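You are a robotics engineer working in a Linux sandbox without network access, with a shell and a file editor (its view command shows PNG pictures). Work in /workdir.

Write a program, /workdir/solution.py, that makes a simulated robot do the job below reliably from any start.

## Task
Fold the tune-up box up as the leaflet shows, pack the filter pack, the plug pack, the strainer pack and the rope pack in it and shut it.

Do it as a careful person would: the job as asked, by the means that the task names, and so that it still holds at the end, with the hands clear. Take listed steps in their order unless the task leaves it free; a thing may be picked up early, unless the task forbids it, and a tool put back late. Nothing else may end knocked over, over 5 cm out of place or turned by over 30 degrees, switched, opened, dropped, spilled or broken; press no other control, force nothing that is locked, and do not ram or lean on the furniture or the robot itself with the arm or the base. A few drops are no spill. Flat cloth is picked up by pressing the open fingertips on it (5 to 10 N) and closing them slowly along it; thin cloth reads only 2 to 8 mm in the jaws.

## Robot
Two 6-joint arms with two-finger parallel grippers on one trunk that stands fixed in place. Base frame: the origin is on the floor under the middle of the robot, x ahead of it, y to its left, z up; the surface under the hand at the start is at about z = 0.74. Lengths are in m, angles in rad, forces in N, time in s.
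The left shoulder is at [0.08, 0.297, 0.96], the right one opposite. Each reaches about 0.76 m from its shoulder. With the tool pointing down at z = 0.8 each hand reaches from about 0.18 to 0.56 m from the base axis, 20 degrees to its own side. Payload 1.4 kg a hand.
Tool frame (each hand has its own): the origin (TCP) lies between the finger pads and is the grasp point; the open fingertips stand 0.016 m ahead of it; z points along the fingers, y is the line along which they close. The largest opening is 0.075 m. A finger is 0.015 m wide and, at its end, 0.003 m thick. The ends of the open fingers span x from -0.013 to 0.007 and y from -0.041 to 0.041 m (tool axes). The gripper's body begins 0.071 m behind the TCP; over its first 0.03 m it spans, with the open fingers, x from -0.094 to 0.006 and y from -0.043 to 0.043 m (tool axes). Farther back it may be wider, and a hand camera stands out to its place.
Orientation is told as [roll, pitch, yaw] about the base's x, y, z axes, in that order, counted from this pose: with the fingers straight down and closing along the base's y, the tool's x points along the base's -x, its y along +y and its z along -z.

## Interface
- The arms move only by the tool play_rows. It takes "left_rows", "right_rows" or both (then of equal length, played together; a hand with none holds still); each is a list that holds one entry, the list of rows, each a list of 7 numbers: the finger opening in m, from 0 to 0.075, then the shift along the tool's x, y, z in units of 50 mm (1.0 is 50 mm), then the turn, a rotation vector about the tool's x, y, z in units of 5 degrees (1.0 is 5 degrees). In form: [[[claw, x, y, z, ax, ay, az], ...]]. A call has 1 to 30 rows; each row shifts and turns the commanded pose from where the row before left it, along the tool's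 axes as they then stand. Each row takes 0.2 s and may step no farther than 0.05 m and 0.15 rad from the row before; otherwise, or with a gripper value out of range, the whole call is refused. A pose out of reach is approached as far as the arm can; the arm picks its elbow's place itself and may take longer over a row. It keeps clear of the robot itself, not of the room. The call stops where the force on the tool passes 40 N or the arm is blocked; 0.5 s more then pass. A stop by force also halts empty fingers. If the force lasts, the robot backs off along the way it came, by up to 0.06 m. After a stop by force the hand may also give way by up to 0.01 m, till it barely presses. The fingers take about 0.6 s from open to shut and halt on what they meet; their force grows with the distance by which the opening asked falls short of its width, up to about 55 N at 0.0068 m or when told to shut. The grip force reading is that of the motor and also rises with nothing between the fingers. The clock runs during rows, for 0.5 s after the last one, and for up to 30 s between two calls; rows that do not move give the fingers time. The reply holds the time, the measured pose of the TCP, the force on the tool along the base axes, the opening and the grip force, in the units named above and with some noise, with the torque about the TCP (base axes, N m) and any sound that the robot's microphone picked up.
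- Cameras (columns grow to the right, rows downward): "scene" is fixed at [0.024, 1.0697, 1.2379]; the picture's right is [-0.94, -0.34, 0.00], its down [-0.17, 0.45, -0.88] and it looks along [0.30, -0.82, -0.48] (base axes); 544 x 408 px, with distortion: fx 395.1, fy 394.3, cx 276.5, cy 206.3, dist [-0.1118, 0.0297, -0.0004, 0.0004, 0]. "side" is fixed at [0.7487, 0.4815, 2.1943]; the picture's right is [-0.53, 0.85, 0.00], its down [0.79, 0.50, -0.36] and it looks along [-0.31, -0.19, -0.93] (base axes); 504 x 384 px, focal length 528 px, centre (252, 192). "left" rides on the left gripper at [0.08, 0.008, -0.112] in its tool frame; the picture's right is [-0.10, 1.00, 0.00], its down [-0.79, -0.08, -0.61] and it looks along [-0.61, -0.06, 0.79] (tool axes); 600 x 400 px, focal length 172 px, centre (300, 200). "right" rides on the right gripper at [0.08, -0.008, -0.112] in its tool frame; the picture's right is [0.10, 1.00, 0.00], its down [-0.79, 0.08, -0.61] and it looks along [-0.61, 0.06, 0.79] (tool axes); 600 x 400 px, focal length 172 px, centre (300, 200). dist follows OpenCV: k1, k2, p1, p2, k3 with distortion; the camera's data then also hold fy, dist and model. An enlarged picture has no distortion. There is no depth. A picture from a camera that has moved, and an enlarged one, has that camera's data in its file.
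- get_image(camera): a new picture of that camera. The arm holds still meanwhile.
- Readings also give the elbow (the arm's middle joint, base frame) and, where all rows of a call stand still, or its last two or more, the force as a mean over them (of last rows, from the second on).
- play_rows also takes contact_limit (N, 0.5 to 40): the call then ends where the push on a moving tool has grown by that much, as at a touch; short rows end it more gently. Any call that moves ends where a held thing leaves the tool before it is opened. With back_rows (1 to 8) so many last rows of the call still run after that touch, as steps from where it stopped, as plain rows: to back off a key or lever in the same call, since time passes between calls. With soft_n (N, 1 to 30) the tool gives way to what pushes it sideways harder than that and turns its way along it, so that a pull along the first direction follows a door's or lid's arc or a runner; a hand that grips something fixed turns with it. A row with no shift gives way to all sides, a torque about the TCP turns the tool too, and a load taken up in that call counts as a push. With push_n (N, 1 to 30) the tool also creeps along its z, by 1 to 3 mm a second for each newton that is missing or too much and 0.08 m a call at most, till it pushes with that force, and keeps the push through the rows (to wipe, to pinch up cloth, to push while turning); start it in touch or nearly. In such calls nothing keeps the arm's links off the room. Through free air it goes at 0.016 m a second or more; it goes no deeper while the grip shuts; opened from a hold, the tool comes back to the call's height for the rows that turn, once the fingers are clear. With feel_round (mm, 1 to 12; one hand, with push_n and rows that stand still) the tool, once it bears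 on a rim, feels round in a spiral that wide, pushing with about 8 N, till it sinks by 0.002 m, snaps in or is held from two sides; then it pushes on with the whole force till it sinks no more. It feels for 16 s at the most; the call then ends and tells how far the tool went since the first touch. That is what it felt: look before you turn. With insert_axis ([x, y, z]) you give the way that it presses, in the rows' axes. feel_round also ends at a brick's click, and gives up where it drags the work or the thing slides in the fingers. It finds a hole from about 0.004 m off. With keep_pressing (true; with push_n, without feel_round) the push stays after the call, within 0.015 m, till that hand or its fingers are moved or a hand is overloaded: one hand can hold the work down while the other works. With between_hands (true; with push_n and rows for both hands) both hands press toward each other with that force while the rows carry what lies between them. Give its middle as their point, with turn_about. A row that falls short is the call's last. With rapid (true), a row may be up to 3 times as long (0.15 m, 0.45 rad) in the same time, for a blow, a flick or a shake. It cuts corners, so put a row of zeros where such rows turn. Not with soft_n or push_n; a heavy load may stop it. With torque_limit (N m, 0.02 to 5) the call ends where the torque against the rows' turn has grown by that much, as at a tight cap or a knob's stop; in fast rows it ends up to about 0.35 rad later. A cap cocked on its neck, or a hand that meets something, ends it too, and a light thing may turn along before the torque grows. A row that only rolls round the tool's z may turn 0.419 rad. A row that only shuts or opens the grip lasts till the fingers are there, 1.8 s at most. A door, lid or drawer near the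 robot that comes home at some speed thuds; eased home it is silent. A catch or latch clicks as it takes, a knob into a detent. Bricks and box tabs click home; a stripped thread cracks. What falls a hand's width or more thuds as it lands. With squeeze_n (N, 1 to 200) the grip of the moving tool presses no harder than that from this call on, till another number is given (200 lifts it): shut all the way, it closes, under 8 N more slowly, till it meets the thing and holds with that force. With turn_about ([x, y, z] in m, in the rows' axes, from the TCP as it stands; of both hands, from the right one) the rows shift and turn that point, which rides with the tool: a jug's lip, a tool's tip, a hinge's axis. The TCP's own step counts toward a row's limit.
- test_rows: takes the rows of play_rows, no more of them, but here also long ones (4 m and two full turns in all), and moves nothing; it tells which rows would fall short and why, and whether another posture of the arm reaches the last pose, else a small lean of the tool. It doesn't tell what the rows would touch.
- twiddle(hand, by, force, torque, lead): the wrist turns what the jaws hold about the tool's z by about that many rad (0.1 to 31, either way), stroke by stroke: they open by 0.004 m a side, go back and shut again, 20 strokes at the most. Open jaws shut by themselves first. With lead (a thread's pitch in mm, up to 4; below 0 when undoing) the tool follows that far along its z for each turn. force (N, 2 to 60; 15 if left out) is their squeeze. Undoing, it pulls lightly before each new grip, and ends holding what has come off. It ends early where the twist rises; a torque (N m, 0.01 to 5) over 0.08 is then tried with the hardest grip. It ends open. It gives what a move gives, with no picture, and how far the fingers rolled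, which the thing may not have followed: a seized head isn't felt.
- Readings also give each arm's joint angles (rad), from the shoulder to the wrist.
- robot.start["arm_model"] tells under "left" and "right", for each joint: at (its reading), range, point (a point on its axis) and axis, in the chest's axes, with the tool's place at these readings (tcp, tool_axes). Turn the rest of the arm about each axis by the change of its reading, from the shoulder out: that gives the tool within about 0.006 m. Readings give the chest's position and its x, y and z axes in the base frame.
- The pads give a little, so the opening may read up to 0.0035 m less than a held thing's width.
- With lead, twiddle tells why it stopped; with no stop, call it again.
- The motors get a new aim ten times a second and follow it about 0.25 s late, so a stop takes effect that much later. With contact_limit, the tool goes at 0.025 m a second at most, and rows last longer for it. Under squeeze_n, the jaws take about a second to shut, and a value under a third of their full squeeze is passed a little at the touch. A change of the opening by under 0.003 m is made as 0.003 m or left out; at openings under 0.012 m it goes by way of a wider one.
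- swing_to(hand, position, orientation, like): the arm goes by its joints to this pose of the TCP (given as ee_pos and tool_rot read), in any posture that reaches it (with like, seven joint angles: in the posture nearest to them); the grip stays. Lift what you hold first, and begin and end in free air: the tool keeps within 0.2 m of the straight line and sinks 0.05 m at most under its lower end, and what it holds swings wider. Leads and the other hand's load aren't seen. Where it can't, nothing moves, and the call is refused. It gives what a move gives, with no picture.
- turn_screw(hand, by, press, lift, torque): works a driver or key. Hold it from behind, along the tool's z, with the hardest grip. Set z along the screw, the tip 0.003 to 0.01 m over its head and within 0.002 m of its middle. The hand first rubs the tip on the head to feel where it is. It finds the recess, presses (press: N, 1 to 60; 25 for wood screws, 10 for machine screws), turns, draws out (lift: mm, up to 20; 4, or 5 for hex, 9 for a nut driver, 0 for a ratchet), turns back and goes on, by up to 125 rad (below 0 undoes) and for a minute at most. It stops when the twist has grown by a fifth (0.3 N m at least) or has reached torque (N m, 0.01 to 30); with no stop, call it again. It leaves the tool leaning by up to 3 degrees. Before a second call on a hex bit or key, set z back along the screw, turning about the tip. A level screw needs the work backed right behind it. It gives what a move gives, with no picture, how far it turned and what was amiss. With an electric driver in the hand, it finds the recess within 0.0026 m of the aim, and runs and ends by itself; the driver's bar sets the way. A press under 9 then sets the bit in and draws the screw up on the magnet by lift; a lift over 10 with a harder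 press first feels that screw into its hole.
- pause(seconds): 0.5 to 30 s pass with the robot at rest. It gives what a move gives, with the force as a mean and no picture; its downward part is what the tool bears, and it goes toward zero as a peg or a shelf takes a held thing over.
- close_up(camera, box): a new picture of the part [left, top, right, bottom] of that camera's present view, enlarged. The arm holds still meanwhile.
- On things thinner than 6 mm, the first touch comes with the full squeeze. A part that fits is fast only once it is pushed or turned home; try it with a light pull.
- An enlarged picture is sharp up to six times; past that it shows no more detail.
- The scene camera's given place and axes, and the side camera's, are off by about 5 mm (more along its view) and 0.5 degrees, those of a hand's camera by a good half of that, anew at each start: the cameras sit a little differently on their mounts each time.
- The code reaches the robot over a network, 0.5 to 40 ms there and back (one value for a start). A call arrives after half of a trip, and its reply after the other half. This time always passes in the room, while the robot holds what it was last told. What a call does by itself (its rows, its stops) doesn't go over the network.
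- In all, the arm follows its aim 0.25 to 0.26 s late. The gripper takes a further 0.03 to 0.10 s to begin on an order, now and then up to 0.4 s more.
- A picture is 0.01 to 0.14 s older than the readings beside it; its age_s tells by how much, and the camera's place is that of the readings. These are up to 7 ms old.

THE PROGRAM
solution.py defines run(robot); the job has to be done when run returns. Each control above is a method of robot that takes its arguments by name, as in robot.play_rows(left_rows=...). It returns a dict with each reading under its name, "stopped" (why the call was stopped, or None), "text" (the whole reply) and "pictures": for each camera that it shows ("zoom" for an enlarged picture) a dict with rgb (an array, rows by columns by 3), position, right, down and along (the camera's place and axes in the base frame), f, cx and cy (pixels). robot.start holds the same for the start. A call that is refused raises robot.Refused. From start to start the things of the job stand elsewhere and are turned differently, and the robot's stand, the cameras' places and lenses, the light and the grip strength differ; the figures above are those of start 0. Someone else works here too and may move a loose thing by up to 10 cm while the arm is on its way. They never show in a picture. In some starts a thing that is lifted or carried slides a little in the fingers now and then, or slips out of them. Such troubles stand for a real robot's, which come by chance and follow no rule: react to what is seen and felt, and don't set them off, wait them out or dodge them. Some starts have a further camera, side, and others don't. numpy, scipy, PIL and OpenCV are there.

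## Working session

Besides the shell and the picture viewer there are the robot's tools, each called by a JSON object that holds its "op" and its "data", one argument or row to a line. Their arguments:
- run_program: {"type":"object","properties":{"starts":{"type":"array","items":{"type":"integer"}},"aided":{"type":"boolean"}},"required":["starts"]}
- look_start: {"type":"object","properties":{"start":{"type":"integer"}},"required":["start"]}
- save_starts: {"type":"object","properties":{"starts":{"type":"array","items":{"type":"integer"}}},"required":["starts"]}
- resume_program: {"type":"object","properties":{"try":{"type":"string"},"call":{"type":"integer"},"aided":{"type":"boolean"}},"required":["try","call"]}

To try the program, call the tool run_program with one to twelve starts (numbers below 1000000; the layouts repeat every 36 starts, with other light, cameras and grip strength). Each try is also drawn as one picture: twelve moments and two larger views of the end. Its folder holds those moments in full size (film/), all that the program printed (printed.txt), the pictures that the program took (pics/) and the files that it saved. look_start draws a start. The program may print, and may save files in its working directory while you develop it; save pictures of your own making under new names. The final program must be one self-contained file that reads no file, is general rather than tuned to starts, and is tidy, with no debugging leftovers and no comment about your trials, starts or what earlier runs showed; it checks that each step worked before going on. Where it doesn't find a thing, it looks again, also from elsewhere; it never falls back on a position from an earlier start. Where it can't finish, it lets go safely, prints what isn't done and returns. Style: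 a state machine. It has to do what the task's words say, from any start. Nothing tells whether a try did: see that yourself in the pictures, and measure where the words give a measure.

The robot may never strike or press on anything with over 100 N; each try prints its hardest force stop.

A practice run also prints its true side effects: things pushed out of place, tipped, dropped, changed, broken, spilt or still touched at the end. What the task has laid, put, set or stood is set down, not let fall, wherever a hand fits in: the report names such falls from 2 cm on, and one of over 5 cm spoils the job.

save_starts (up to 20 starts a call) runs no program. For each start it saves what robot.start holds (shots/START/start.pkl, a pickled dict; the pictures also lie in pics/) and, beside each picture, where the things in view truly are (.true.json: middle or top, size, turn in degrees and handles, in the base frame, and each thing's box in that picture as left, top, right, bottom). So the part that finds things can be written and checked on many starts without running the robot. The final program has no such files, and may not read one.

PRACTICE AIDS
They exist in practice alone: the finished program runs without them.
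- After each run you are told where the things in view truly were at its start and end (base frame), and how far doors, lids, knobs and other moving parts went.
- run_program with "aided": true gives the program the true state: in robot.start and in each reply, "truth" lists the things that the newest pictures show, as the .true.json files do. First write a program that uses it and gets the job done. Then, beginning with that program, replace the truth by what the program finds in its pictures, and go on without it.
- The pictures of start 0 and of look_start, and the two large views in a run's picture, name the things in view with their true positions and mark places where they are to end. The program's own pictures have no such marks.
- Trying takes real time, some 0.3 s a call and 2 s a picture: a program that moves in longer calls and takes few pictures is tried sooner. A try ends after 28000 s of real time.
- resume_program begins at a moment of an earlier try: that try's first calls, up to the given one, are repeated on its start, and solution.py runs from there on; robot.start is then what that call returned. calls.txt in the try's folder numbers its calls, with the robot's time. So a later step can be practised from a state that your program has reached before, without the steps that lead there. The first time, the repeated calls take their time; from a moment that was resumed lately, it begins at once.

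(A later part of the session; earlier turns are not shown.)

```bash
cd /workdir; sed -n 1,330p src/g_fold.py
```

```text
from f_zeyes import *


# ---------------------------------------------------------------- folding

TIP_POINT = np.array([1.0, 0.0, TIP])
TIP_CORNERS = cuboid((-6, 6), (-3, 3), (0,))
EVERYTHING = ("table", *PANELS)
FLAT = 6.0
STEEP = 39.0
HOVER = 6.0
EAR_PEAK = 148.0
FORK_ANGLE = 85.0
ARMS_APART = 20.0
BACK_AT_REST = 39.0
LOCKED = {"front": 90, "ridge": 80, "inner": 99, "near side": 90, "far side": 90, "near front ear": 90, "far front ear": 90}
SIDES = ("near side", "far side")
PULLING_SPOTS = ((0, 166, 70, 0), (8, 161, 70, 0), (10, 166, -40, 0), (14, 157, 70, 0), (18, 157, -70, 0))    # cost, place
STATIONS = list(itertools.product(range(320, 521, 20), range(-50, 151, 25), range(-30, 31, 10)))

# The inner fingertip's way round the front crease: its place and its push (inward, upward), the hand's outward
# lean and its opening. It spirals inward, so that the front wall stays short of upright and doesn't crush the ears.
FRONT_SWEEP = ((-124, 4, 0, 0, 35, 0), (-107, 3, 2, 0, 35, 0), (-100, 18, 2, 0, 35, 0), (-88, 38, 2, 0, 35, 0),
               (-72, 59, 2, 0, 35, 10), (-43, 82, 2, 0, 35, 30), (-10, 94, 2, -1, 35, 48), (20, 93, 1.5, -2, 35, 56),
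               (37, 80, 0.5, -4, 30, 60), (42, 64, 0, -6, 22, 60), (39, 52, -1, -7, 15, 54), (35, 42, -2, -7, 9, 48),
               (30, 33, -3, -6, 4, 42), (23, 25, -3, -4, 0, 34), (13, 19, -2, -2, 0, 21))
PALM_EDGE = np.array([-94.0, 0.0, -71.0])


def outward_of(crease):
    """The way from a crease to its panel's free edge, in the flat blank."""
    return np.cross(Z, PANELS[crease][2])


def width_of(crease):
    _, point, _, outline = PANELS[crease]
    return 58.3 if crease == "ridge" else ((outline - point[:2]) @ outward_of(crease)[:2]).max()


def spot_on(crease, along, out):
    """A point of the flat blank's underside, so far along a crease and out from it."""
    _, point, axis, _ = PANELS[crease]
    return (point + along * np.abs(axis) + out * outward_of(crease)) * (1, 1, 0)


class Straddle:
    """Open fingers astride a crease: the inner one stands on the flat card, the outer one beyond the free edge."""

    def __init__(self, estimate, hand, crease, along, side, pitch):
        self.estimate, self.hand, self.crease = estimate, hand, crease
        self.along, self.side, self.pitch = along, side, pitch
        self.place()

    def place(self):
        """Lays out the inner fingertip's spot: by the crease for a low panel, else as far from it as may be."""
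        parent, _, axis, _ = PANELS[self.crease]
        F = self.estimate.frames()[parent]
        angles = self.estimate.angles()
        self.angle = angles[self.crease] + angles["inner"] * (self.crease == "ridge")
        self.width = width_of(self.crease)
        span = self.width * cosd(0.88 * self.angle) + 5.5
        self.inset = 7.0 if self.angle < FLAT else 4.0 if self.angle < STEEP else min(0.85 * self.width, OPEN - span)
        self.gap = span + self.inset if self.angle < STEEP else OPEN
        self.point = apply(F, spot_on(self.crease, self.along, -self.inset) + CARD * Z)
        self.axis, self.out = F[:3, :3] @ axis, F[:3, :3] @ outward_of(self.crease)
        self.upright = aim(-Z, self.side * self.axis) @ rot(Y, self.pitch)
        self.outer_point = self.point + self.gap * self.out

    def inner_tip(self, gap):
        x = np.interp(self.pitch, (-5, 5), (-5, 7))
        return np.array([x, -np.sign(self.upright[:, 1] @ self.out) * gap / 2, TIP])

    def pose(self, roll, gap=None, height=0.0):
        return tip_pose(rot(self.axis, roll) @ self.upright, self.point + height * Z, self.inner_tip(gap or self.gap))

    def stand_at(self, T, gap):
        """Takes over the spot where the inner fingertip really stands."""
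        self.point = apply(T, self.inner_tip(gap))

    def stuck_gap(self, roll, first_roll=0.0):
        """The opening at a roll, while the free edge keeps the place on the outer pad that it had at first."""
        across = self.width * sind(self.angle - first_roll) + self.inset * (sind(roll) - sind(first_roll)) - CARD
        return self.inset * cosd(roll) + math.sqrt(max(self.width ** 2 - across ** 2, 0))


class Folder(Eyes):
    """Folds the blank."""

    holder = None                       # the hand that last held the blank down

    # -- choosing postures

    def low_panels(self):
        """The table and the panels that lie on it."""
        return ["table"] + [name for name, slab in zip(PANELS, panel_slabs(self.estimate.frames()))
                            if slab[:, 2].max() < TABLE_Z + 14]

    def floor_holds(self, hand, spots, blocks):
        """Ways to hold the floor down with closed fingers, each as (ease, cost, pose)."""
        box, low, holds = self.estimate.box(), self.low_panels(), []
        for (cost, spot), (tilt, R) in itertools.product(spots, leanings((0, 15, 28))):
            if R[1, 2] * side_of(hand) < 0.01 and self.inland(apply(box, (*spot, 0))) > 15:
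                T = tip_pose(R, apply(box, (*spot, CARD)), TIP_POINT)
                holds.append((self.ease(hand, [T], 0, low, blocks), cost + 0.12 * tilt, T))
        return holds

    def plan_together(self, hand, jobs, holds, what):
        """Picks a hold for the other hand and, for each job, one of its ways (ease, cost, balls, details)."""
        jobs = [[way for way in ways if way[0] >= 0] for ways in jobs]
        rated = []
        for ease, cost, T in sorted((hold for hold in holds if hold[0] >= 0 and all(jobs)), key=lambda hold: hold[1] - hold[0]):
            if rated and max(score for score, _ in rated) > ease - cost - 2:
                break
            holder = coarse_balls(other(hand), T, 0)
            picks = []
            for ways in jobs:
                rooms = [min(ease, way[0], ball_gap(way[2], holder) - 12) for way in ways]
                picks.append(max(((room - way[1] if room >= 0 else -99.0, way[3]) for room, way in zip(rooms, ways)),
                                 key=lambda pick: pick[0], default=(-99.0, None)))
            rated.append((min(score for score, _ in picks) - cost, (T, [details for _, details in picks])))
        return self.best(rated, what)

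    def way_through(self, hand, poses, gaps, touched, blocks, cost, details):
        ease = self.ease(hand, poses, max(gaps), touched, blocks)
        balls = np.vstack([coarse_balls(hand, T, gap) for T, gap in zip(poses, gaps)]) if ease >= 0 else None
        return ease, cost, balls, details

    # -- holding the blank down

    def press(self, hand, R, point, force, **options):
        """Turns the tool about the point where it touches, and presses down there."""
        T = tip_pose(R, apply(self.where(hand), point), point)
        return self.go(hand, self.pushing(hand, T, -force * Z, point), **{"speed": 60.0, "settle": 1, **options})

    def bear_down(self, hand, T, force, point=TIP_POINT, within=1.5):
        """Sets a point of the fingers down at a pose, feels the touch and presses."""
        self.home_in(hand, shift(0, 0, HOVER + 4) @ T, within=within)
        free = np.clip(self.hands.force(hand)[2], 0, 4)
        for depth in (-3, 0, 3, 6, 9):
            self.go(hand, shift(0, 0, -depth) @ T, speed=25, settle=1)
            if self.hands.force(hand)[2] > 4.5 + free:
                break
        else:
            raise Trouble("the fingers found nothing to press on")
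        self.note(f"#touched {depth}", hand)
        self.press(hand, T[:3, :3], point, force + 0.3 * (force - self.hands.force(hand)[2]))
        self.note("#pressed", hand)

    def hold_down(self, hand, T):
        self.bear_down(hand, self.hover_over(hand, T, 60, 0), 17, within=4)
        self.holder = hand
        self.note("#hold", hand)

    def lift_off(self, hand, height=60.0, gap=None):
        """Stops pressing, opens if asked to, and rises from where the hand really is."""
        T = shift(0, 0, 3) @ self.where(hand)
        self.go(hand, T, speed=120, settle=1)
        if gap is not None:
            self.hands.set_grip(hand, gap, squeeze_n=200)
        self.rise(hand, height)

    # -- folding a panel up with one hand

    def plan_straddle(self, crease, hands=HANDS):
        blocks, rated = self.blocks(), []
        middle, span = (237, 25) if "wing" in crease else (0, 20 if crease == "ridge" else 50)
        for hand, side, pitch, along in itertools.product(hands, (-1, 1), (-20, -10, 0, 10, 20), (-span, 0, span)):
            p = Straddle(self.estimate, hand, crease, middle + along, side, pitch)
            if self.inland(p.point) > 12 and (p.angle >= FLAT or abs(self.inland(p.outer_point)) > 10):
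                poses = [p.pose(-3, height=40), p.pose(-3, height=-8), p.pose(43, 62), p.pose(37, 13)]
                detour = apart(self.where(hand), p.pose(0))[1]
                rated.append((self.ease(hand, poses, OPEN, EVERYTHING, blocks, 20) - 0.25 * abs(pitch) - 0.02 * abs(along)
                              - 0.03 * detour, p))
        return self.best(rated, "fold the " + crease)

    def roll_through(self, p, stages, force, grip=None, **options):
        """Takes the hand through (roll, opening) stages while its inner fingertip keeps pressing."""
        p.stand_at(self.where(p.hand), self.hands.gap(p.hand))
        aims = [self.pushing(p.hand, p.pose(roll, gap), -force * Z, p.inner_tip(gap)) for roll, gap in stages]
        self.go(p.hand, *aims, grip=grip or [gap for _, gap in stages], **{"speed": 45.0, "turn": 20.0, **options})
        self.note(f"#roll {stages[-1][0]}", p.hand)

    def level(self, p):
        """Rolls a hand that stands on its outer fingertip until the inner one bears most of the load."""
        aimed, middle = self.aimed(p.hand), apply(self.where(p.hand), p.inner_tip(0))
        for roll in np.arange(0.4, 6, 0.4):
            if np.dot(self.hands.reply[p.hand + "_wrist_torque"], p.axis) < 0:
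                return
            self.go(p.hand, turn_about(middle, p.axis, roll) @ aimed, settle=1)
            self.note(f"#level {roll:.1f} lever {1000 * np.dot(self.hands.reply[p.hand + '_wrist_torque'], p.axis) / self.hands.force(p.hand)[2]:.0f}")

    def prise(self, p):
        """Stands the outer finger on the table, squeezes the edge of a flat panel and rolls it up."""
        self.bear_down(p.hand, p.pose(-4.5), 22, p.inner_tip(-p.gap))
        self.level(p)
        missing = np.clip(22 - self.hands.force(p.hand)[2], 0, 9)
        self.go(p.hand, self.pushing(p.hand, self.aimed(p.hand), -missing * Z, p.inner_tip(0)), settle=1)
        self.go(p.hand, grip=p.width - 3, settle=3, squeeze_n=13)
        self.note("#shut", p.hand)
        if self.hands.gap(p.hand) > p.width - 1.5:
            self.roll_up(p, 0.0)

    def lever(self, p):
        """Takes a panel by its edge, which stands clear of the table or juts out over it."""
        roll = 0.0 if p.angle >= FLAT else -9.0
        self.bear_down(p.hand, p.pose(roll), 20, p.inner_tip(p.gap))
        self.roll_through(p, [(roll, p.stuck_gap(roll, roll))], 20, grip=0.55 * p.width, settle=3, squeeze_n=10)
        self.roll_up(p, roll)

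    def roll_up(self, p, first_roll):
        """Rolls a panel up by its edge, which sticks to the outer finger, while the inner one is wedged in the crease.

        The wrist sinks from a roll of about ten degrees on, and the joints' friction then eats part of the push."""
        p.stand_at(self.where(p.hand), self.hands.gap(p.hand))
        extra = 0.0
        for roll in (roll for roll in (-3, 5, 10, 15, 20, 26, 33, 40) if roll > first_roll):
            force, gap = np.interp(roll, (5, 12), (22, 27)), min(self.hands.gap(p.hand), p.stuck_gap(roll, first_roll))
            push = -(force + extra) * Z - 3 * p.out
            self.go(p.hand, self.pushing(p.hand, p.pose(roll, gap), push, p.inner_tip(gap)), grip=0.55 * p.width,
                    squeeze_n=15, speed=45, turn=14)
            extra = np.clip(extra + np.clip(0.7 * (force - self.hands.force(p.hand)[2]), -5, 4), -6, 9)
            self.note(f"#roll {roll}", p.hand)
        self.hands.pause(5)
        self.roll_through(p, [(39, self.hands.gap(p.hand) + 8)], 0, grip=self.hands.gap(p.hand) + 8, settle=1)
        self.go(p.hand, self.where(p.hand) @ shift(0, 0, -25), speed=100)

    def clamp(self, p, fully):
        """Bends a raised panel over with the outer finger: to a right angle, or as far as it goes."""
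        roll = 35.0 if fully else 16.0
        self.bear_down(p.hand, p.pose(0), 16, p.inner_tip(OPEN))
        parallel = p.inset * cosd(roll) + 5
        self.roll_through(p, [(0, 66), (9, 54), (min(roll, 18), 0.5 * (54 + parallel))], 16, squeeze_n=14)
        if fully:
            self.roll_through(p, [(roll, parallel)], 15)
            self.roll_through(p, [(roll, 13)], 15)
        self.hands.pause(10)
        self.note("held", p.hand)
        self.roll_through(p, [(roll, 48), (12, 68)], 8, squeeze_n=200)

    def bend(self, p):
        """One go at bending a panel farther over."""
        self.park(other(p.hand))
        self.travel(p.hand, p.pose(0, height=65), grip=p.gap)
        self.look(p.hand)
        p.place()
        self.hands.set_grip(p.hand, p.gap, squeeze_n=200)
        self.disturbed(p.crease)
        if p.angle >= STEEP:
            self.clamp(p, fully=p.crease != "flap")
        elif p.angle >= FLAT or self.inland(p.outer_point) < 0:
            self.lever(p)
        else:
            self.prise(p)
        self.go(p.hand, shift(0, 0, 25) @ self.where(p.hand), p.pose(0, OPEN, 70), grip=OPEN, speed=100, settle=1,
                squeeze_n=200)
        self.rebase(p.hand)
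        self.look(p.hand)

    # -- moving the blank

    def take_wall(self, hand, grasp, gap, squeeze):
        """Grips a wall by its faces, at a pose given relative to the floor."""
        self.travel(hand, self.estimate.frames()["floor"] @ grasp @ shift(0, 0, -45), grip=gap)
        self.look(hand)
        self.home_in(hand, self.estimate.frames()["floor"] @ grasp, within=2)
        self.hands.set_grip(hand, 0, squeeze_n=squeeze)
        self.note("#gripped", hand)
        if not 1.2 < self.hands.gap(hand) < 14:
            raise Trouble("the fingers missed the wall")

    def fits(self, place):
        """Whether the blank, as it is folded now, could lie at a place."""
        move = place @ inv(self.estimate.box())
        frames = self.estimate.frames()
        edges = apply(move, edge_points(frames))
        middles = [apply(move @ frames[name], point) for name, point in (("back", (0, 110, 0)), (self.estimate.lying_on, (0, 0, 0)))]
        return (min(map(self.inland, middles)) > 75
                and Blocks({**TRUNK, **self.things}).gaps(np.c_[edges, np.full(len(edges), 8.0)]).min() > 0)

    def plan_drag(self, goal):
        """Picks a hand and its grasp on a raised side wall, relative to the floor."""
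        box, floor, angles, rated = self.estimate.box(), self.estimate.frames()["floor"], self.estimate.angles(), []
        if not all(self.fits(blend(box, goal, s)) for s in (1, 0.75, 0.5, 0.3)):
            raise NoRoom("something is in the blank's way")
        blocks, upright = self.blocks(), floor[:3, :3].T @ box[:3, :3]
        walls = [wall for wall in SIDES if angles[wall] > 60]
        for hand, wall, along, side, pitch in itertools.product(HANDS, walls, (-40, 0, 40), (-1, 1), (-20, 0, 20)):
            point = apply(panel_frames(angles)[wall], spot_on(wall, along, 28) + CARD / 2 * Z)
            grasp = tip_pose(upright @ aim(-Z, side * Y) @ rot(Y, pitch), point, TIP_POINT)
            poses = [floor @ grasp @ shift(0, 0, -45), floor @ grasp]
            ease = min(self.ease(hand, poses, 30, [*SIDES, *self.low_panels()], blocks),
                       *(self.joint_room(hand, blend(box, goal, s) @ inv(box) @ floor @ grasp) - 5 for s in (0.5, 1)))
            rated.append((ease - 0.1 * abs(pitch) - 5 * (hand == "right") if ease >= 0 else -99, (hand, grasp)))
        return self.best(rated, "take hold of the blank")

    def drag(self, goal):
        """Takes a raised side wall by its faces and slides the blank to a new place."""
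        hand, grasp = self.plan_drag(goal)
        self.park(other(hand))
        self.take_wall(hand, grasp, 36, 25)
        box = self.estimate.box()
        grasp = inv(box) @ self.where(hand)
        self.disturbed(*(SIDES if self.estimate.angles()["front"] < 60 else ()), drift=8)
        self.go(hand, *[blend(box, goal, s) @ grasp for s in np.linspace(0, 1, 6)[1:]], speed=90, turn=20, settle=2)
        self.note("dragged", hand)
        self.estimate.move_box(self.where(hand) @ inv(grasp))
        self.go(hand, self.where(hand), grip=30, settle=2, squeeze_n=200)
        self.go(hand, self.where(hand) @ shift(0, 0, -60), speed=120, settle=1)
        self.rebase(hand)
        self.look(hand)

    def settle(self, plan, liked):
        """Returns a plan for a step. If there is none here, the blank is first moved to a place that has one,
        as near as may be to one of the liked places (x, y, yaw)."""
        try:
            return plan()
        except NoRoom:
            here = self.estimate.box()
        places = sorted(STATIONS, key=lambda place: min(np.linalg.norm(np.subtract(place, p) / (20, 45, 10)) for p in liked))
        places = (place for place in (planar(*p, TABLE_Z) for p in places) if self.fits(place))
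        for place in itertools.islice(places, 24):
            try:
                self.plan_drag(place)
                self.estimate.move_box(place)
                self.fussiness = 2.0
                plan()
            except NoRoom:
                continue
            finally:
                self.estimate.move_box(here)
```

```bash
cd /workdir; sed -n 330,600p src/g_fold.py
```

```text
                self.estimate.move_box(here)
                self.fussiness = 0.0
            self.drag(place)
            return plan()
        raise NoRoom("there is no place on the table for this step")

    def stroke(self, hand, T, way, force):
        """Sets the closed fingertips down at a pose and draws them along, pressing lightly."""
        self.home_in(hand, shift(0, 0, HOVER) @ T, within=2)
        aims = [self.pushing(hand, shift(s * way) @ T, -force * Z, TIP_POINT) for s in np.linspace(0, 1, 5)]
        self.go(hand, aims[0], speed=25, settle=1)
        self.note("pressed", hand)
        self.go(hand, *aims[1:], speed=50, settle=1)
        self.note("pulled", hand)
        self.lift_off(hand)

    def pull_in(self):
        """Stands the fingertips on the table behind the flat blank and draws it nearer by its edge."""
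        box, blocks, rated = self.estimate.box(), self.blocks(), []
        length = min(max(box[0, 3] - 425, 40), self.inland(box[:3, 3]) - 125)
        way = -(length + 12) * box[:3, 0]
        if length < 15 or not self.fits(shift(way) @ box):
            raise NoRoom("no room to draw the blank nearer")
        for (cost, *spot), tilt, camera in itertools.product(PULLING_SPOTS, range(0, 61, 6), (0, -25, 25, -55, 55)):
            inward = heading(arm_base("left") - apply(box, spot))
            T = tip_pose(leaning(tilt, inward, inward + camera), apply(box, spot), (7, 0, TIP))
            ease = self.ease("left", [shift(0, 0, 50) @ T, T, shift(way) @ T], 0, EVERYTHING, blocks, 6)
            rated.append((ease - cost - 0.1 * tilt - 0.02 * abs(camera), inv(box) @ T))
        T = self.best(rated, "reach behind the blank")
        self.park("right")
        self.travel("left", shift(0, 0, 50) @ box @ T, grip=0)
        self.look("left")
        self.stroke("left", self.estimate.box() @ T, way, 5)
        self.estimate.move_box(shift(way * length / (length + 12)) @ self.estimate.box())
        self.disturbed(drift=15)
        self.look("left")

    # -- turning the ears in

    def touching(self, R, angles, panel, spot):
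        """The pose in which the closed fingers touch a panel's outer face at a spot, or else its free edge."""
        F = self.estimate.frames(changes=angles)[panel]
        normal = -F[:3, 2]
        T = tip_pose(R, apply(F, spot) - normal * (TIP_CORNERS @ R.T @ normal).min(), TIP_POINT)
        away = normal if normal[2] > 0.5 else unit(normal * (1, 1, 0))
        slab = Blocks({panel: panel_block(panel, F)})
        balls = finger_balls(T, 0)
        step = 0.0
        while (depth := -slab.gaps(balls + np.r_[step * away, 0])[0]) > 0.5:
            step += depth
        return shift(step * away) @ T

    def ear_pose(self, ear, R, angle):
        side = PANELS[ear][0]
        spot = spot_on(ear, np.sign(PANELS[side][1][0]) * 120, 45)
        return self.touching(R, {ear: angle, side: FORK_ANGLE}, ear, spot)

    def fork_poses(self, side, end):
        """Poses in which the fingers stand on the floor at one end of a side wall, with the wall between them."""
        _, point, axis, _ = PANELS[side]
        for along, camera, pitch in itertools.product((36, 48, 60), (-1, 1), (-32, -22, -12, 0, 12, 22, 32)):
            R = rot(axis, FORK_ANGLE - 90) @ aim(-Z, camera * Y) @ rot(Y, pitch)
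            tip = (np.interp(pitch, (-5, 5), (-5, 7)), 0, TIP)
            yield 0.1 * abs(pitch), self.estimate.box() @ tip_pose(R, (point[0], end * along, CARD), tip)

    def ear_ways(self, hand, ear):
        """Tool orientations to push an ear with."""
        side, angles, ways = PANELS[ear][0], (-20, 0, 35, 70, 110, EAR_PEAK), []
        blocks = [self.blocks({ear: max(a, 0), side: FORK_ANGLE}) for a in angles]
        touched = [ear, *self.low_panels()]
        for tilt, R in leanings((0, 14, 26)):
            if posture(hand, self.ear_pose(ear, R, 90))[1] > 5:
                poses = [self.ear_pose(ear, R, a) for a in angles]
                ways.append(self.way_through(hand, poses, [0] * len(poses), touched, blocks, 0.1 * tilt, R))
        return ways

    def hover_over(self, hand, T, height, grip):
        """Goes above a pose on the box and looks; returns the pose, corrected by what was seen."""
        on_box = inv(self.estimate.box()) @ T
        self.travel(hand, shift(0, 0, height) @ T, grip=grip)
        self.look(hand)
        return self.estimate.box() @ on_box

    def fork(self, hand, T):
        """Keeps a side wall upright between the fingers and presses the blank down."""
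        T = self.hover_over(hand, T, 72, 36)
        self.go(hand, shift(0, 0, 20) @ T, shift(0, 0, HOVER) @ T, grip=[36, 24], speed=70)
        self.hands.set_grip(hand, 5)
        self.bear_down(hand, T, 17, within=4)
        self.holder = hand
        self.note("#fork", hand)

    def push_ear(self, hand, ear, R):
        self.hover_over(hand, self.ear_pose(ear, R, self.estimate.angles()[ear] - 22), 50, 0)
        self.disturbed(ear, PANELS[ear][0])
        poses = [self.ear_pose(ear, R, a) for a in np.linspace(self.estimate.angles()[ear] - 22, EAR_PEAK, 9)]
        self.go(hand, *poses, speed=70, settle=1)
        self.note("peak", hand)
        self.hands.pause(8)
        back = [self.ear_pose(ear, R, a) for a in np.linspace(EAR_PEAK, 60, 4)[1:]]
        self.go(hand, *back, shift(0, 0, 50) @ back[-1], speed=100)

    def plan_back_ear(self, ear):
        side, touched = PANELS[ear][0], [PANELS[ear][0], *self.low_panels()]
        blocks = self.blocks({ear: EAR_PEAK, side: FORK_ANGLE})
        holds = [(self.ease("right", [T, shift(0, 0, 50) @ T], 30, touched, blocks), cost, T)
                 for cost, T in self.fork_poses(side, -1) if self.inland(apply(T, TIP_POINT)) > 4]
        ways = self.ear_ways("left", ear) if any(hold[0] >= 0 for hold in holds) else []
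        return self.plan_together("left", [ways], holds, "turn the " + ear + " in")

    def turn_back_ear(self, ear, hold, turns):
        """The right hand keeps the side wall from tipping in, which would jam the ear on the card below."""
        self.park("left")
        self.fork("right", hold)
        self.push_ear("left", ear, turns[0])
        self.lift_off("right", 70, gap=30)
        self.look("left")

    def plan_front_ear(self, ear):
        spots = [(0.04 * abs(u) + 0.04 * (60 - v), (u, v)) for u in (-35, 0, 35) for v in (20, 50)]
        ways = self.ear_ways("right", ear)
        holds = self.floor_holds("left", spots, self.blocks({ear: 140})) if any(way[0] >= 0 for way in ways) else []
        return self.plan_together("right", [ways], holds, "turn the " + ear + " in")

    def turn_front_ear(self, ear, hold, turns):
        """The back ears now prop the side walls, so the left hand only holds the floor."""
        self.park("right")
        self.hold_down("left", hold)
        self.push_ear("right", ear, turns[0])
        self.lift_off("left", 70)
        self.look("right")

    # -- rolling the front wall over

    def front_path(self):
        """Stages (pose, opening, push) in which the inner fingertip raises the front wall and wraps the inner wall
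        round the ears, while the outer finger comes to back the front wall."""
        box = self.estimate.box()
        return [(box @ tip_pose(rot(X, lean) @ aim(-Z, -X), (-40, w - 86.6, z), (1, gap / 2, TIP)), gap, box[:3, 1:3] @ push)
                for w, z, *push, lean, gap in FRONT_SWEEP]

    def palm_on_ridge(self):
        """The pose in which the fingers enclose the front wall and the palm's edge rests on it."""
        return self.estimate.box() @ tip_pose(rot(Y, 24) @ aim(-Z, -X), (68, -83.3, 57), PALM_EDGE)

    def plan_front(self):
        touched = ["front", "ridge", "inner", "near front ear", "far front ear", *self.low_panels()]
        blocks = self.blocks({"front": 90, "ridge": 90, "inner": 90})
        poses, gaps, _ = zip(*self.front_path())
        ease, cost, balls, _ = self.way_through("right", poses, gaps, touched, blocks, 0.0, None)
        if ease >= 0:
            ease = min(ease, self.joint_room("right", shift(0, 10, -10) @ self.palm_on_ridge()) - 14 - self.fussiness)
            balls = np.vstack([balls, coarse_balls("right", self.palm_on_ridge(), 13)]) + (0, 0, 0, 10)
        spots = [(0.1 * abs(u + 35), (u, v)) for u in (-35, -10) for v in (35, 55)]
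        return self.plan_together("right", [[(ease, cost, balls, None)]], self.floor_holds("left", spots, blocks),
                                  "roll the front wall over")[0]

    def sweep(self, path):
        """Follows the stages, makes up for the wrist giving way inward, and holds back where the load grows high."""
        hand, inward, aside, lowest = "right", self.estimate.box()[:3, 1], 0.0, -np.inf
        for T, gap, push in path:
            tip = (1, gap / 2, TIP)
            aimed = shift(aside * inward) @ self.pushing(hand, T, push, tip)
            aimed[2, 3] = max(aimed[2, 3], lowest)
            self.go(hand, aimed, grip=gap, settle=1, speed=50, turn=20, squeeze_n=20)
            self.note(f"sweep {aside:.0f} {ints(apply(inv(self.estimate.box()) @ self.where(hand), tip) + (0, 86.6, 0))}", hand)
            aside = np.clip(aside + 0.6 * (apply(T, tip) - apply(self.where(hand), tip)) @ inward, -10, 0)
            lowest = aimed[2, 3] - (30 - self.hands.force(hand)[2]) / 1.5

    def lock_front(self):
        """Presses the ridge down with the palm and works the inner wall to and fro until its tabs click in."""
        hand = "right"
        self.hands.set_grip(hand, 0, squeeze_n=25)
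        self.note("shut", hand)
        self.hands.set_grip(hand, 13, squeeze_n=200)
        T, inward = self.palm_on_ridge(), self.estimate.box()[:3, 1]
        T = shift(inward * ((apply(self.where(hand), TIP_POINT) - apply(T, TIP_POINT)) @ inward)) @ T
        self.go(hand, shift(0, 0, 8) @ T, speed=40, turn=15, settle=1)
        for depth in (0, 4, 8, 12):
            self.go(hand, shift(0, 0, -depth) @ T, speed=25, settle=1)
            self.note(f"down {depth}", hand)
            if self.hands.heard_click or self.hands.force(hand)[2] > 14:
                break
        for force in (22, 26, 28, 30, 30, 32):
            for act in (lambda: self.press(hand, T[:3, :3], PALM_EDGE, force),
                        lambda: self.hands.set_grip(hand, 0, squeeze_n=30),
                        lambda: self.hands.set_grip(hand, 13, squeeze_n=200)):
                if self.hands.heard_click:
                    return
                act()
                self.note("work", hand)

    def roll_front(self, hold):
        """The wall counts as locked if the tabs clicked in and it is then seen to stay upright."""
        self.park("right")
        self.hold_down("left", hold)
        self.travel("right", shift(0, 0, 50) @ self.front_path()[0][0], grip=0)
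        self.look("right")
        path = self.front_path()
        self.disturbed("front", "ridge")
        self.hands.heard_click = False
        self.home_in("right", path[0][0], within=2)
        with contextlib.suppress(Trouble):
            self.sweep(path[1:])
            self.lock_front()
        if self.hands.heard_click:
            self.assume(LOCKED, 1.0)
            self.unsure = {"front"}
        self.go("right", shift(0, 0, 10) @ self.where("right"), grip=16, speed=60, squeeze_n=200)
        self.go("right", shift(0, 0, 10) @ self.front_path()[-1][0], speed=60, turn=20)
        self.lift_off("right", 60, gap=30 if self.hands.heard_click else 16)
        self.lift_off("left", 70)
        self.look("left")
        if self.hands.heard_click and self.estimate.angles()["front"] > 80:
            self.assume(LOCKED, 0.5)
            self.firm = set(LOCKED)

    # -- folding the back wall up, with the lid on the table

    def tilt(self):
        return self.estimate.angles()["back"] if self.estimate.lying_on == "back" else 0.0

    def tipped(self, tilt):
        return {"lying on": "back", "back": tilt}

    def plan_rock(self, tilts, heights):
        """Picks a grasp on a side wall, with the fingertips at one of the heights, that can follow the tilts."""
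        stages, rated = (self.tilt(), *tilts), []
        floors = [self.estimate.frames(changes=self.tipped(tilt))["floor"] for tilt in stages]
        blocks = [self.blocks(self.tipped(tilt)) for tilt in (stages[0], *stages, stages[-1])]
        for u, v, z, side, pitch in itertools.product((-96.5, 96.5), (-25, 0, 25), heights, (-1, 1), range(0, 41, 4)):
            grasp = tip_pose(aim(-Z, side * Y) @ rot(Y, side * pitch), (u, v, z), TIP_POINT)
            poses = [F @ grasp for F in floors]
            poses = [poses[0] @ shift(0, 0, -45), *poses, poses[-1] @ shift(0, 0, -45)]
            rated.append((self.ease("left", poses, 20, SIDES, blocks, 4) - 0.4 * z, (grasp, tilts)))
        return self.best(rated, "tip the tray")

    def rock(self, grasp, tilts):
        """Takes the tray by a side wall and tips it about the back crease.

        At low tilts the crease is kept just off the table, since pressing it down would twist the wall in the fingers."""
        hand = "left"
        self.park(other(hand))
        self.take_wall(hand, grasp, 30, 200)
        grasp = inv(self.estimate.frames()["floor"]) @ self.where(hand)
        pivot = apply(inv(grasp), PANELS["back"][1])
        self.disturbed(drift=8)
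        for a, b in zip((self.tilt(), *tilts), tilts):
            floors = [shift(0, 0, np.interp(t, (0, 6, 40, 70), (2, 8, 8, 0))) @ self.estimate.frames(changes=self.tipped(t))["floor"]
                      for t in np.linspace(a, b, 2 + int(abs(b - a) / 6))]
            self.go(hand, *[self.pushing(hand, F @ grasp, -2 * Z, pivot) for F in floors], speed=60, turn=18, settle=2)
            self.note(f"tilt {b}", hand)
            if self.hands.gap(hand) < 1:
                self.disturbed("back")
                raise Trouble("the wall slipped out of the fingers")
            if b > a:
                self.estimate.lying_on = "back"
                self.assume({"back": BACK_AT_REST}, 6.0)
                self.hands.pause(10)
        self.go(hand, self.where(hand), grip=30, settle=2, squeeze_n=200)
        self.note("opened", hand)
        self.go(hand, self.where(hand) @ shift(0, 0, -45), speed=100)
        self.rebase(hand)
        if tilts[-1] <= 0:
            self.estimate.lying_on = "floor"
            self.disturbed("back")
        self.look(hand)
```

```bash
cd /workdir; cat src/f_zeyes.py src/h_shut.py
```

```text
from f_plan import *


# ---------------------------------------------------------------- finding things

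PACK_SIZES = {"filter": (100, 52, 26), "plug": (88, 25, 25), "strainer": (70, 30, 28), "rope": (66, 50, 24)}
PACK_GROUND = cuboid((130, 830), (-620, 520), (TABLE_Z, TABLE_Z + 30))
LEAFLET_FACE = frame(rot(Y, 30)) @ shift(0, 0, 153)                # seen from the middle of its lower edge
LEAFLET_HALF = np.array([1.0, 210.0, 150.0])

# Hand postures for learning the arm's errors: place from the point looked at (x, outward, z), yaw, pitch, roll.
LEARNING_POSES = ((-60, 0, 140, -20, 0, 0), (0, -50, 65, -40, 20, 0), (0, -50, 65, -40, 45, 0), (0, 0, 65, -90, 30, 0),
                  (-30, 0, 65, -40, 10, 35), (-30, 0, 65, -40, 10, -35), (-60, 60, 65, 30, 0, 0), (-100, 0, 65, -120, 0, 0))

# Places from which a hand's camera overlooks the table: hand, x, y, and the heading that it faces.
OUTLOOKS = (("right", 370, -330, -75), ("right", 370, -330, 70), ("right", 450, -160, -50), ("right", 450, -160, 100),
            ("left", 430, 130, -90), ("right", 270, -300, 0), ("left", 330, 330, 80))


def half_size(name):
    return np.array(PACK_SIZES[name]) / 2


def leaflet_pairs(place, depths):
    """Pairs of points just inside and just outside the leaflet's outline."""
    ring = np.array([(0, s, t, 0, 0, np.sign(t)) for s in np.linspace(-0.9, 0.9, 14) for t in (-1, 1)]
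                    + [(0, s, t, 0, np.sign(s), 0) for s in (-1, 1) for t in np.linspace(-0.9, 0.9, 10)])
    F = planar(*place, TABLE_Z) @ LEAFLET_FACE
    return [apply(F, np.vstack([ring[:, :3] * LEAFLET_HALF + side * depth * ring[:, 3:] for depth in depths]))
            for side in (-1, 1)]


def pack_patches(view, name):
    """Patches of a pack's colour that could lie on the table, as (outline, place, millimetres per pixel)."""
    patches, wall = [], colour_mask(view, "wall")
    for outline in blobs(colour_mask(view, name) & silhouette(view, [PACK_GROUND]), 7, 8):
        middle = view.on_level(outline.mean(0), TABLE_Z + 14)
        grain = np.linalg.norm(middle - view.pose[:3, 3]) / view.f[0]
        (left, top), (right, bottom) = (np.maximum(outline.mean(0) + s * 45 / grain, 0).astype(int) for s in (-1, 1))
        on_table = np.all(middle >= PACK_GROUND.min(0)) and np.all(middle <= PACK_GROUND.max(0))
        if on_table and wall[top:bottom + 1, left:right + 1].mean() < 0.4:
            patches.append((outline, middle, grain))
    return patches[:3]


class Eyes(Room):
    """Finds the box, the packs, the leaflet and the table's edges, and keeps track of them."""

    def __init__(self, robot):
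        super().__init__(robot)
        self.unsure = set()             # creases whose angles have to be found anew
        self.firm = set()               # creases that are locked
        self.calm = True                # whether the box has been left alone since it was last seen
        self.edges = []

    def inland(self, point):
        """How far a point lies within the table's near edge and right end."""
        return min(normal @ point[:3] - offset for normal, offset in self.edges)

    def outlooks(self):
        """Takes a free hand to one outlook after the other, and names it each time."""
        for hand, x, y, facing in OUTLOOKS:
            T = frame(rot(Z, facing) @ TOOL_DOWN, (x, y, TABLE_Z + 170))
            if not self.carries(hand) and self.ease(hand, [T], OPEN, (), self.blocks()) >= 0:
                self.park(other(hand))
                self.travel(hand, T, grip=OPEN)
                yield hand

    def find_table_edges(self):
        views = []
        for hand in self.outlooks():
            views.append(self.view(hand))
            near = len(views) > 1 and table_edge(views, X, np.arange(100.0, 420.0, 2), np.arange(-430.0, 600.0, 8))
            end = near and table_edge(views, Y, np.arange(-720.0, -380.0, 2), -np.arange(near[1] + 20, 700.0, 6))
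            self.note_edges(views)
            if end:
                self.edges = [near, end]
                return
        raise Trouble("the table's edges are not to be seen")

    def find_leaflet(self):
        self.things.pop("leaflet", None)
        views = [self.view(camera) for camera in ("scene", *HANDS)]
        whites = [colour_mask(view, "leaflet").astype(np.float32) for view in views]
        place, score = locate(lambda at, depths: [(view, white, leaflet_pairs(at, depths)) for view, white in zip(views, whites)],
                              np.array([660.0, 170.0, 0.0]), 300, 25)
        self.note(f"leaflet {ints(place)} {score:.0f}")
        if score < 10:
            raise Trouble("the leaflet is not to be seen")
        self.things["leaflet"] = (planar(*place, TABLE_Z) @ LEAFLET_FACE @ shift(20, 0, 0), LEAFLET_HALF + (24, 10, 5))

    # -- the packs

    def put(self, name, pose):
        """Enters a pack as lying in the box or elsewhere."""
        self.forget(name)
        inside = inv(self.estimate.frames()["floor"]) @ pose
        u, v, _ = apply(inside, CORNERS * half_size(name)).T
        if self.estimate.angles()["front"] > 60 and np.abs(u).max() < 100 and np.abs(v).max() < 92:
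            self.packed[name] = inside, half_size(name)
        else:
            self.things[name] = pose, half_size(name)

    def pose_of(self, name):
        """Where a pack was last seen or put; None if that isn't known."""
        if name in self.packed:
            return self.estimate.frames()["floor"] @ self.packed[name][0]
        return self.things[name][0] if name in self.things else None

    def forget(self, name):
        self.things.pop(name, None)
        self.packed.pop(name, None)

    def sight(self, view, name, doubt):
        """Enters a pack if a picture shows it well enough, lying on the table or on card."""
        half, blocks, found = half_size(name), self.blocks(), []
        level = TABLE_Z + half[2] + 1.5
        for outline, middle, grain in pack_patches(view, name):
            covers = [corners for cover, corners in blocks.between(middle, view.pose[:3, 3]).items() if cover != name]
            pose, misfit, plain = fit_cuboid(view, outline, half, lambda p: planar(*p, level),
                                             [np.array([*middle[:2], yaw]) for yaw in (0, 60, 120)],
                                             view.robot | silhouette(view, covers))
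            self.note(f"#sight {view.name[0]} {name} {ints(pose[:2, 3])},{heading(pose[:, 0]):.0f} m{misfit:.1f} p{plain:.2f} g{grain:.1f}")
            if plain > 0.45 and misfit < 2.5 + 0.8 * grain and (misfit + grain) / plain ** 2 < doubt:
                found.append((misfit / plain, pose))
        if found:
            pose = min(found, key=lambda option: option[0])[1]
            before = self.pose_of(name)
            self.put(name, pose @ planar(0, 0, 180 * (before is not None and pose[:3, 0] @ before[:3, 0] < 0)))
        return bool(found)

    def spot_packs(self, camera, names, doubt=9.0):
        """Looks for packs with one camera, closely where need be; returns the names of those it didn't find."""
        view = self.view(camera) if names else None
        return [name for name in names if not self.sight(view, name, min(doubt, 4.0))
                and not any(self.sight(self.view(camera, middle + CORNERS * (85, 85, 20)), name, doubt)
                            for _, middle, _ in pack_patches(view, name))]

    def see_pack(self, hand, name, expected):
        """Makes sure that the pack below a hand still lies about where it was."""
        if self.spot_packs(hand, [name], 7.0) and self.spot_packs("scene", [name]):
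            self.forget(name)
        if self.pose_of(name) is None or sum(apart(expected, self.pose_of(name))) > 30:
            raise Trouble(f"the {name} pack is not where it was")

    def see_held(self, hand, name, grasp):
        """The grasp (the tool in the pack's frame) as it is now, since the pack may have slid along the fingers."""
        view, tool = self.view(hand), self.where(hand)
        held = tool @ inv(grasp)
        area = silhouette(view, [apply(held, CORNERS * (half_size(name) + (35, 6, 30)))])
        outlines = blobs(colour_mask(view, name) & area, 31, 100)
        if not outlines:
            raise Trouble(f"the {name} pack is not in the fingers")
        pose, misfit, plain = fit_cuboid(view, outlines[0], half_size(name), lambda p: held @ shift(*p, 0),
                                         [np.zeros(2)], view.robot)
        self.note(f"#held {name} {ints((inv(held) @ pose)[:3, 3])} {ints(rotvec((inv(held) @ pose)[:3, :3]))} {misfit:.1f} {plain:.2f}")
        return inv(pose) @ tool if misfit < 2.5 and plain > 0.3 else grasp

    def find_packs(self, names):
        """Looks for packs with the fixed camera and then, as long as one is missing, from several places."""
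        missing = self.spot_packs("scene", names)
        for hand in self.outlooks() if missing else ():
            missing = self.spot_packs(hand, missing)
            if not missing:
                return
        for name in missing:
            self.forget(name)
        if missing:
            raise Trouble("no sight of the pack: " + ", ".join(missing))

    # -- the box

    def assume(self, angles, spread=3.0):
        for crease, angle in angles.items():
            self.estimate.loosen(self.estimate.crease_index(crease), spread, angle)

    def disturbed(self, *creases, drift=4.0):
        """Notes that the box may have slid, and that some creases have new angles."""
        self.unsure.update(creases)
        self.calm = False
        self.estimate.blur(self.estimate.part["place"], [drift, drift, 0.35 * drift])
        for crease, angle in self.estimate.angles().items():
            self.estimate.blur(self.estimate.crease_index(crease), 2.0 if angle > 3 and crease not in self.firm else 0.2)

    def overview(self, margin=30.0):
        """The fixed camera's picture, enlarged round the box."""
        corners = np.vstack(panel_slabs(self.estimate.frames()))
        return self.view("scene", (corners[None] + margin * CORNERS[:, None]).reshape(-1, 3))

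    def fit_box(self, views, span, turn):
        """Searches for the box and takes in what the pictures show of it; returns whether it was found."""
        estimate, place = self.estimate, self.estimate.part["place"]
        before = estimate.x.copy(), estimate.P.copy()
        x = estimate.search(views, span, turn)
        estimate.blur(place, np.abs(x - estimate.x)[place] + (1.5, 1.5, 0.5))
        for crease in sorted(self.unsure, key=CREASES.index):
            estimate.scan(views, x, crease)
        share = estimate.fit(views, x)
        self.note(f"#fit {'+'.join(v.name[0] for v in views)} {span} {share:.2f} d={ints((estimate.x - before[0])[place])}")
        if share < FOUND:
            estimate.x, estimate.P = before
            return False
        if estimate.angles()["back"] < 10:
            estimate.lying_on = "floor"
        self.unsure, self.calm = set(), True
        return True

    def refind_box(self, views):
        """Searches widely; the box may also have rocked over its back crease."""
        estimate = self.estimate
        for _ in range(2):
            if self.fit_box(views, 130, 30):
                return
            if estimate.angles()["back"] > 10:
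                estimate.lying_on = "floor" if estimate.lying_on == "back" else "back"
                self.disturbed("back")
        raise Trouble("the box is not to be made out")

    def look(self, hand):
        """Brings the estimate up to date from where a hand is."""
        expected, calm = self.estimate.frames()["floor"], self.calm
        own = self.view(hand)
        if (calm and self.fit_box([own], 0, 0)) or self.fit_box([own, self.overview()], 24, 8):
            return
        self.refind_box([own, self.overview(130)])
        if calm and sum(apart(expected, self.estimate.frames()["floor"])) > 30:
            raise Trouble("the box is not where it was")

    def find_box(self):
        """Finds the flat blank anywhere on the table."""
        estimate, place = self.estimate, self.estimate.part["place"]
        scene = self.view("scene")
        estimate.loosen(place, (20, 20, 3), (430, 180, 0))
        estimate.x = estimate.search([scene], 260, 50)
        found = [self.fit_box([scene], 12, 5)] + [self.fit_box([self.view(hand)], 70, 10) for hand in HANDS]
        if sum(found) < 2:
            raise Trouble("the blank is not to be seen")

    # -- learning the errors of arms and cameras

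    def learn_arm(self, hand):
        """Looks at the box from many postures."""
        s, middle = side_of(hand), self.estimate.box()[:3, 3]
        middle = arm_base(hand) + (middle - arm_base(hand)) * min(1.0, 450 / np.linalg.norm((middle - arm_base(hand))[:2]))
        self.park(other(hand))
        for x, y, z, yaw, pitch, roll in LEARNING_POSES:
            R = rot(Z, s * yaw) @ rot(Y, -pitch) @ rot(X, s * roll) @ TOOL_DOWN
            poses = (frame(R, (middle[0] + x - back, middle[1] + s * y, TABLE_Z + z + up)) for up in (0, 30, 60) for back in (0, 50))
            T = next((T for T in poses if self.ease(hand, [T], OPEN, (), self.blocks(), 30) >= 10), None)
            if T is not None:
                self.travel(hand, T, grip=OPEN)
                self.fit_box([self.view(hand)], 24, 8)

    def learn_fingertips(self, hand):
        """Takes a close picture of the open fingertips against flat card; returns whether that worked."""
        frames, blocks, rated = self.estimate.frames(), self.blocks(), []
        for u, v, yaw, pitch in itertools.product((-40, 0, 40), (-150, -100, -50, 0, 50, 200), range(-90, 91, 30), (0, 20)):
            T = frame(rot(Z, yaw) @ rot(Y, -pitch) @ TOOL_DOWN, apply(self.estimate.box(), (u, v, 52)))
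            camera = (T @ camera_mount(hand))[:3, 3]
            rays = apply(T, [(6, side * 52, TIP + 8) for side in (-1, 1)]) - camera
            behind = apply(inv(frames["floor"]), camera + rays * (TABLE_Z - camera[2]) / rays[:, 2:])
            if np.all(np.abs(behind[:, 0]) < 80) and np.all(behind[:, 1] > -180) and np.all(behind[:, 1] < 290):
                rated.append((self.ease(hand, [T], OPEN, (), blocks) - 0.02 * abs(yaw) - 0.02 * abs(v) - 0.1 * pitch, T))
        for _, T in sorted((option for option in rated if option[0] > -50), key=lambda option: -option[0])[:3]:
            self.park(other(hand))
            self.travel(hand, T, grip=OPEN)
            self.look(hand)
            close = self.view(hand, apply(self.where(hand), cuboid((-12, 25), (-60, 60), (TIP,))))
            if self.estimate.fit_fingertips(close, self.hands.gap(hand)):
                self.look(hand)
                return True
        return False
from g_fold import *


# ---------------------------------------------------------------- shutting the lid

RIDGE_TOP = (-82.5, 56.0)
LID_HALF_SHUT = 50.0
LID_TAKEN = 62.0
TUCK = ((63, 85), (64, 102), (66, 113), (72, 113), (77, 110))       # lid and flap while the flap goes in
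SHUT = {"back": 89, "lid": 92, "flap": 88, "near wing": 90, "far wing": 90, "near back ear": 90, "far back ear": 90}
FRONT_WALL = ["front", "ridge", "inner", "near front ear", "far front ear"]


class Closer(Folder):
    def lid_pose(self, way, lid, back=90.0):
        """Closed fingers on the lid: the farther it is shut, the nearer to its hinge."""
        R, u = way
        spot = spot_on("lid", u, np.interp(lid, (15, LID_HALF_SHUT), (135, 45)))
        return self.touching(R, {"back": back, "lid": lid}, "lid", spot)

    def back_pose(self, way, back=90.0):
        R, u = way
        return self.touching(R, {"back": back}, "back", spot_on("back", u, 36))

    def corner_pose(self, way, lid, flap):
        """The pose and opening with one fingertip on the lid and the other on its flap."""
        side, pitch = way
        frames = self.estimate.frames(changes={"back": 90, "lid": lid, "flap": flap})
        tips = [apply(frames[panel], spot_on("flap", 0, out)) for panel, out in (("lid", -24), ("flap", 28))]
        along = frames["floor"][:3, 0]
        R = aim(np.cross(tips[0] - tips[1], along), side * along) @ rot(Y, pitch)
        return tip_pose(R, np.mean(tips, 0), TIP_POINT), np.linalg.norm(tips[0] - tips[1])

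    def ridge_pose(self, way):
        R = self.corner_pose(way, 90, 50)[0][:3, :3]
        return tip_pose(R, apply(self.estimate.box(), (0, *RIDGE_TOP)), TIP_POINT)

    def plan_shutting(self):
        """How the left hand pushes lid and back wall, and how the right one holds the front wall and the flap."""
        angles, yaw = self.estimate.angles(), heading(self.estimate.box()[:, 0])
        stages = [(angles["lid"], angles["back"]), (angles["lid"], 90), (30, 90), (LID_HALF_SHUT, 90)]
        blocks = [self.blocks({"lid": lid, "back": back}) for lid, back in stages]
        pushes, tucks = [], []
        for u, tilt, aside, camera in itertools.product((-30, 0), (30, 40), (-30, 0, 30), range(0, 360, 30)):
            way = leaning(tilt, yaw + 90 + aside, camera), u
            if posture("left", self.back_pose(way))[1] > 5:
                poses = [self.lid_pose(way, *stage) for stage in stages] + [self.back_pose(way)]
                ease = self.ease("left", poses, 0, ["back", "lid", "flap"], blocks + blocks[-1:])
                pushes.append((ease, 0.05 * abs(u) + 0.03 * abs(aside), coarse_balls("left", poses[-2], 0), way))
        stages = ((LID_TAKEN, 55), TUCK[2], TUCK[-1], (91, -15))
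        blocks = [self.blocks({"back": 90, "lid": lid, "flap": max(flap, 90 * (lid > 90))}) for lid, flap in stages]
        for way in itertools.product((-1, 1), (-20, -10, 0, 10, 20)):
            poses = [self.corner_pose(way, *stage)[0] for stage in stages] + [self.ridge_pose(way)]
            ease = self.ease("right", poses, 40, ["flap", "lid", *FRONT_WALL], blocks + blocks[-1:])
            if min(self.joint_room("right", T) for T in self.way_to_corner(way)[0]) > 8:
                tucks.append((ease, 0.15 * abs(way[1]), coarse_balls("right", poses[0], 55), way))
        rooms = [(min(a[0], b[0], ball_gap(a[2], b[2]) - ARMS_APART), a, b) for a in pushes for b in tucks]
        return self.best([(room - a[1] - b[1], (a[3], b[3])) for room, a, b in rooms if room >= 0], "shut the lid")

    def lower_lid(self, push, tuck):
        """The right hand holds the front wall while the left one raises the back wall and brings the wings in."""
        self.park("left")
        self.travel("right", shift(0, 0, 35) @ self.ridge_pose(tuck), grip=0)
        self.look("right")
        self.bear_down("right", self.ridge_pose(tuck), 10)
        self.note("holding", "right")
        angles = self.estimate.angles()
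        self.travel("left", self.lid_pose(push, angles["lid"], angles["back"] - 9) @ shift(0, 0, -30), grip=0)
        self.look("left")
        angles = self.estimate.angles()
        first = min(angles["lid"], LID_HALF_SHUT)
        self.disturbed("back", "lid", "flap")
        self.go("left", *[self.lid_pose(push, angles["lid"], back) for back in np.linspace(angles["back"] - 9, 90, 7)],
                *[self.lid_pose(push, lid) for lid in np.linspace(first, LID_HALF_SHUT, 8)], speed=70, settle=1)
        self.note("swept", "left")
        self.assume({"back": 90, "lid": LID_HALF_SHUT})

    def way_to_corner(self, tuck):
        """The right hand's poses from the front wall up round the flap, then along with the lid's corner; its opening."""
        T, gap = self.corner_pose(tuck, LID_TAKEN, np.clip(self.estimate.angles()["flap"] - 10, 50, 80))
        corners = [apply(self.estimate.frames(changes={"back": 90, "lid": lid})["lid"], PANELS["flap"][1])
                   for lid in np.linspace(LID_HALF_SHUT - 14, LID_TAKEN, 5)]
        arc = [shift(corner - corners[-1]) @ T for corner in corners]
        aside = shift(-60 * self.estimate.box()[:3, 1]) @ self.ridge_pose(tuck)
        return [shift(0, 0, 20) @ aside, shift(0, 0, 100) @ aside, shift(0, 0, 15) @ arc[0]], arc, gap

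    def take_corner(self, push, tuck):
        """The right hand takes the lid over at its flap, and the left one moves behind the back wall."""
        rise, arc, gap = self.way_to_corner(tuck)
        self.go("right", shift(0, 0, 12) @ self.where("right"), *rise, grip=[0, 0, gap, gap], speed=90, squeeze_n=200)
        self.rebase("right")
        self.go("right", *arc, speed=50, settle=1)
        self.note("taken", "left", "right")
        away = shift(0, 0, -22)
        self.go("left", self.where("left") @ away, self.back_pose(push, 70) @ away @ away, self.back_pose(push, 70),
                self.back_pose(push), speed=60, settle=1)
        self.note("backed", "left", "right")

    def tuck_flap(self, push, tuck):
        """Both hands make up for what the soft joints give way to the flap's spring."""
        extra = {hand: np.zeros(3) for hand in HANDS}
        for lid, flap in TUCK:
            T, gap = self.corner_pose(tuck, lid, flap)
            goals = {"left": self.back_pose(push), "right": T}
            for _ in range(3):
                self.move({h: [shift(extra[h]) @ goals[h]] for h in HANDS}, grips={"right": gap}, speed=30, turn=20, settle=1)
                short = {h: apply(goals[h], TIP_POINT) - apply(self.where(h), TIP_POINT) for h in HANDS}
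                self.note(f"tuck {lid} {flap} x={extra['left'][1]:.0f},{extra['right'][1]:.0f},{extra['right'][2]:.0f}", "left", "right")
                if max(map(np.linalg.norm, short.values())) < 2.0:
                    break
                extra = {h: np.clip(extra[h] + 0.9 * short[h], -20, 20) for h in HANDS}

    def press_home(self, push, tuck):
        for lid, flap in ((78, 70), (80, 25), (86, 0), (91, -15)):
            T, gap = self.corner_pose(tuck, lid, flap)
            self.move({"left": [self.back_pose(push)], "right": [T]}, grips={"right": gap}, speed=30, turn=20, settle=1)
            self.note(f"press {lid}", "left", "right")
        self.hands.pause(5)
        self.note("home", "right")
        self.lift_off("right")
        self.go("left", self.back_pose(push, 70), self.back_pose(push, 70) @ shift(0, 0, -60), speed=80)

    def shut(self, push, tuck):
        self.lower_lid(push, tuck)
        self.take_corner(push, tuck)
        self.tuck_flap(push, tuck)
        self.press_home(push, tuck)
        self.assume(SHUT)
```

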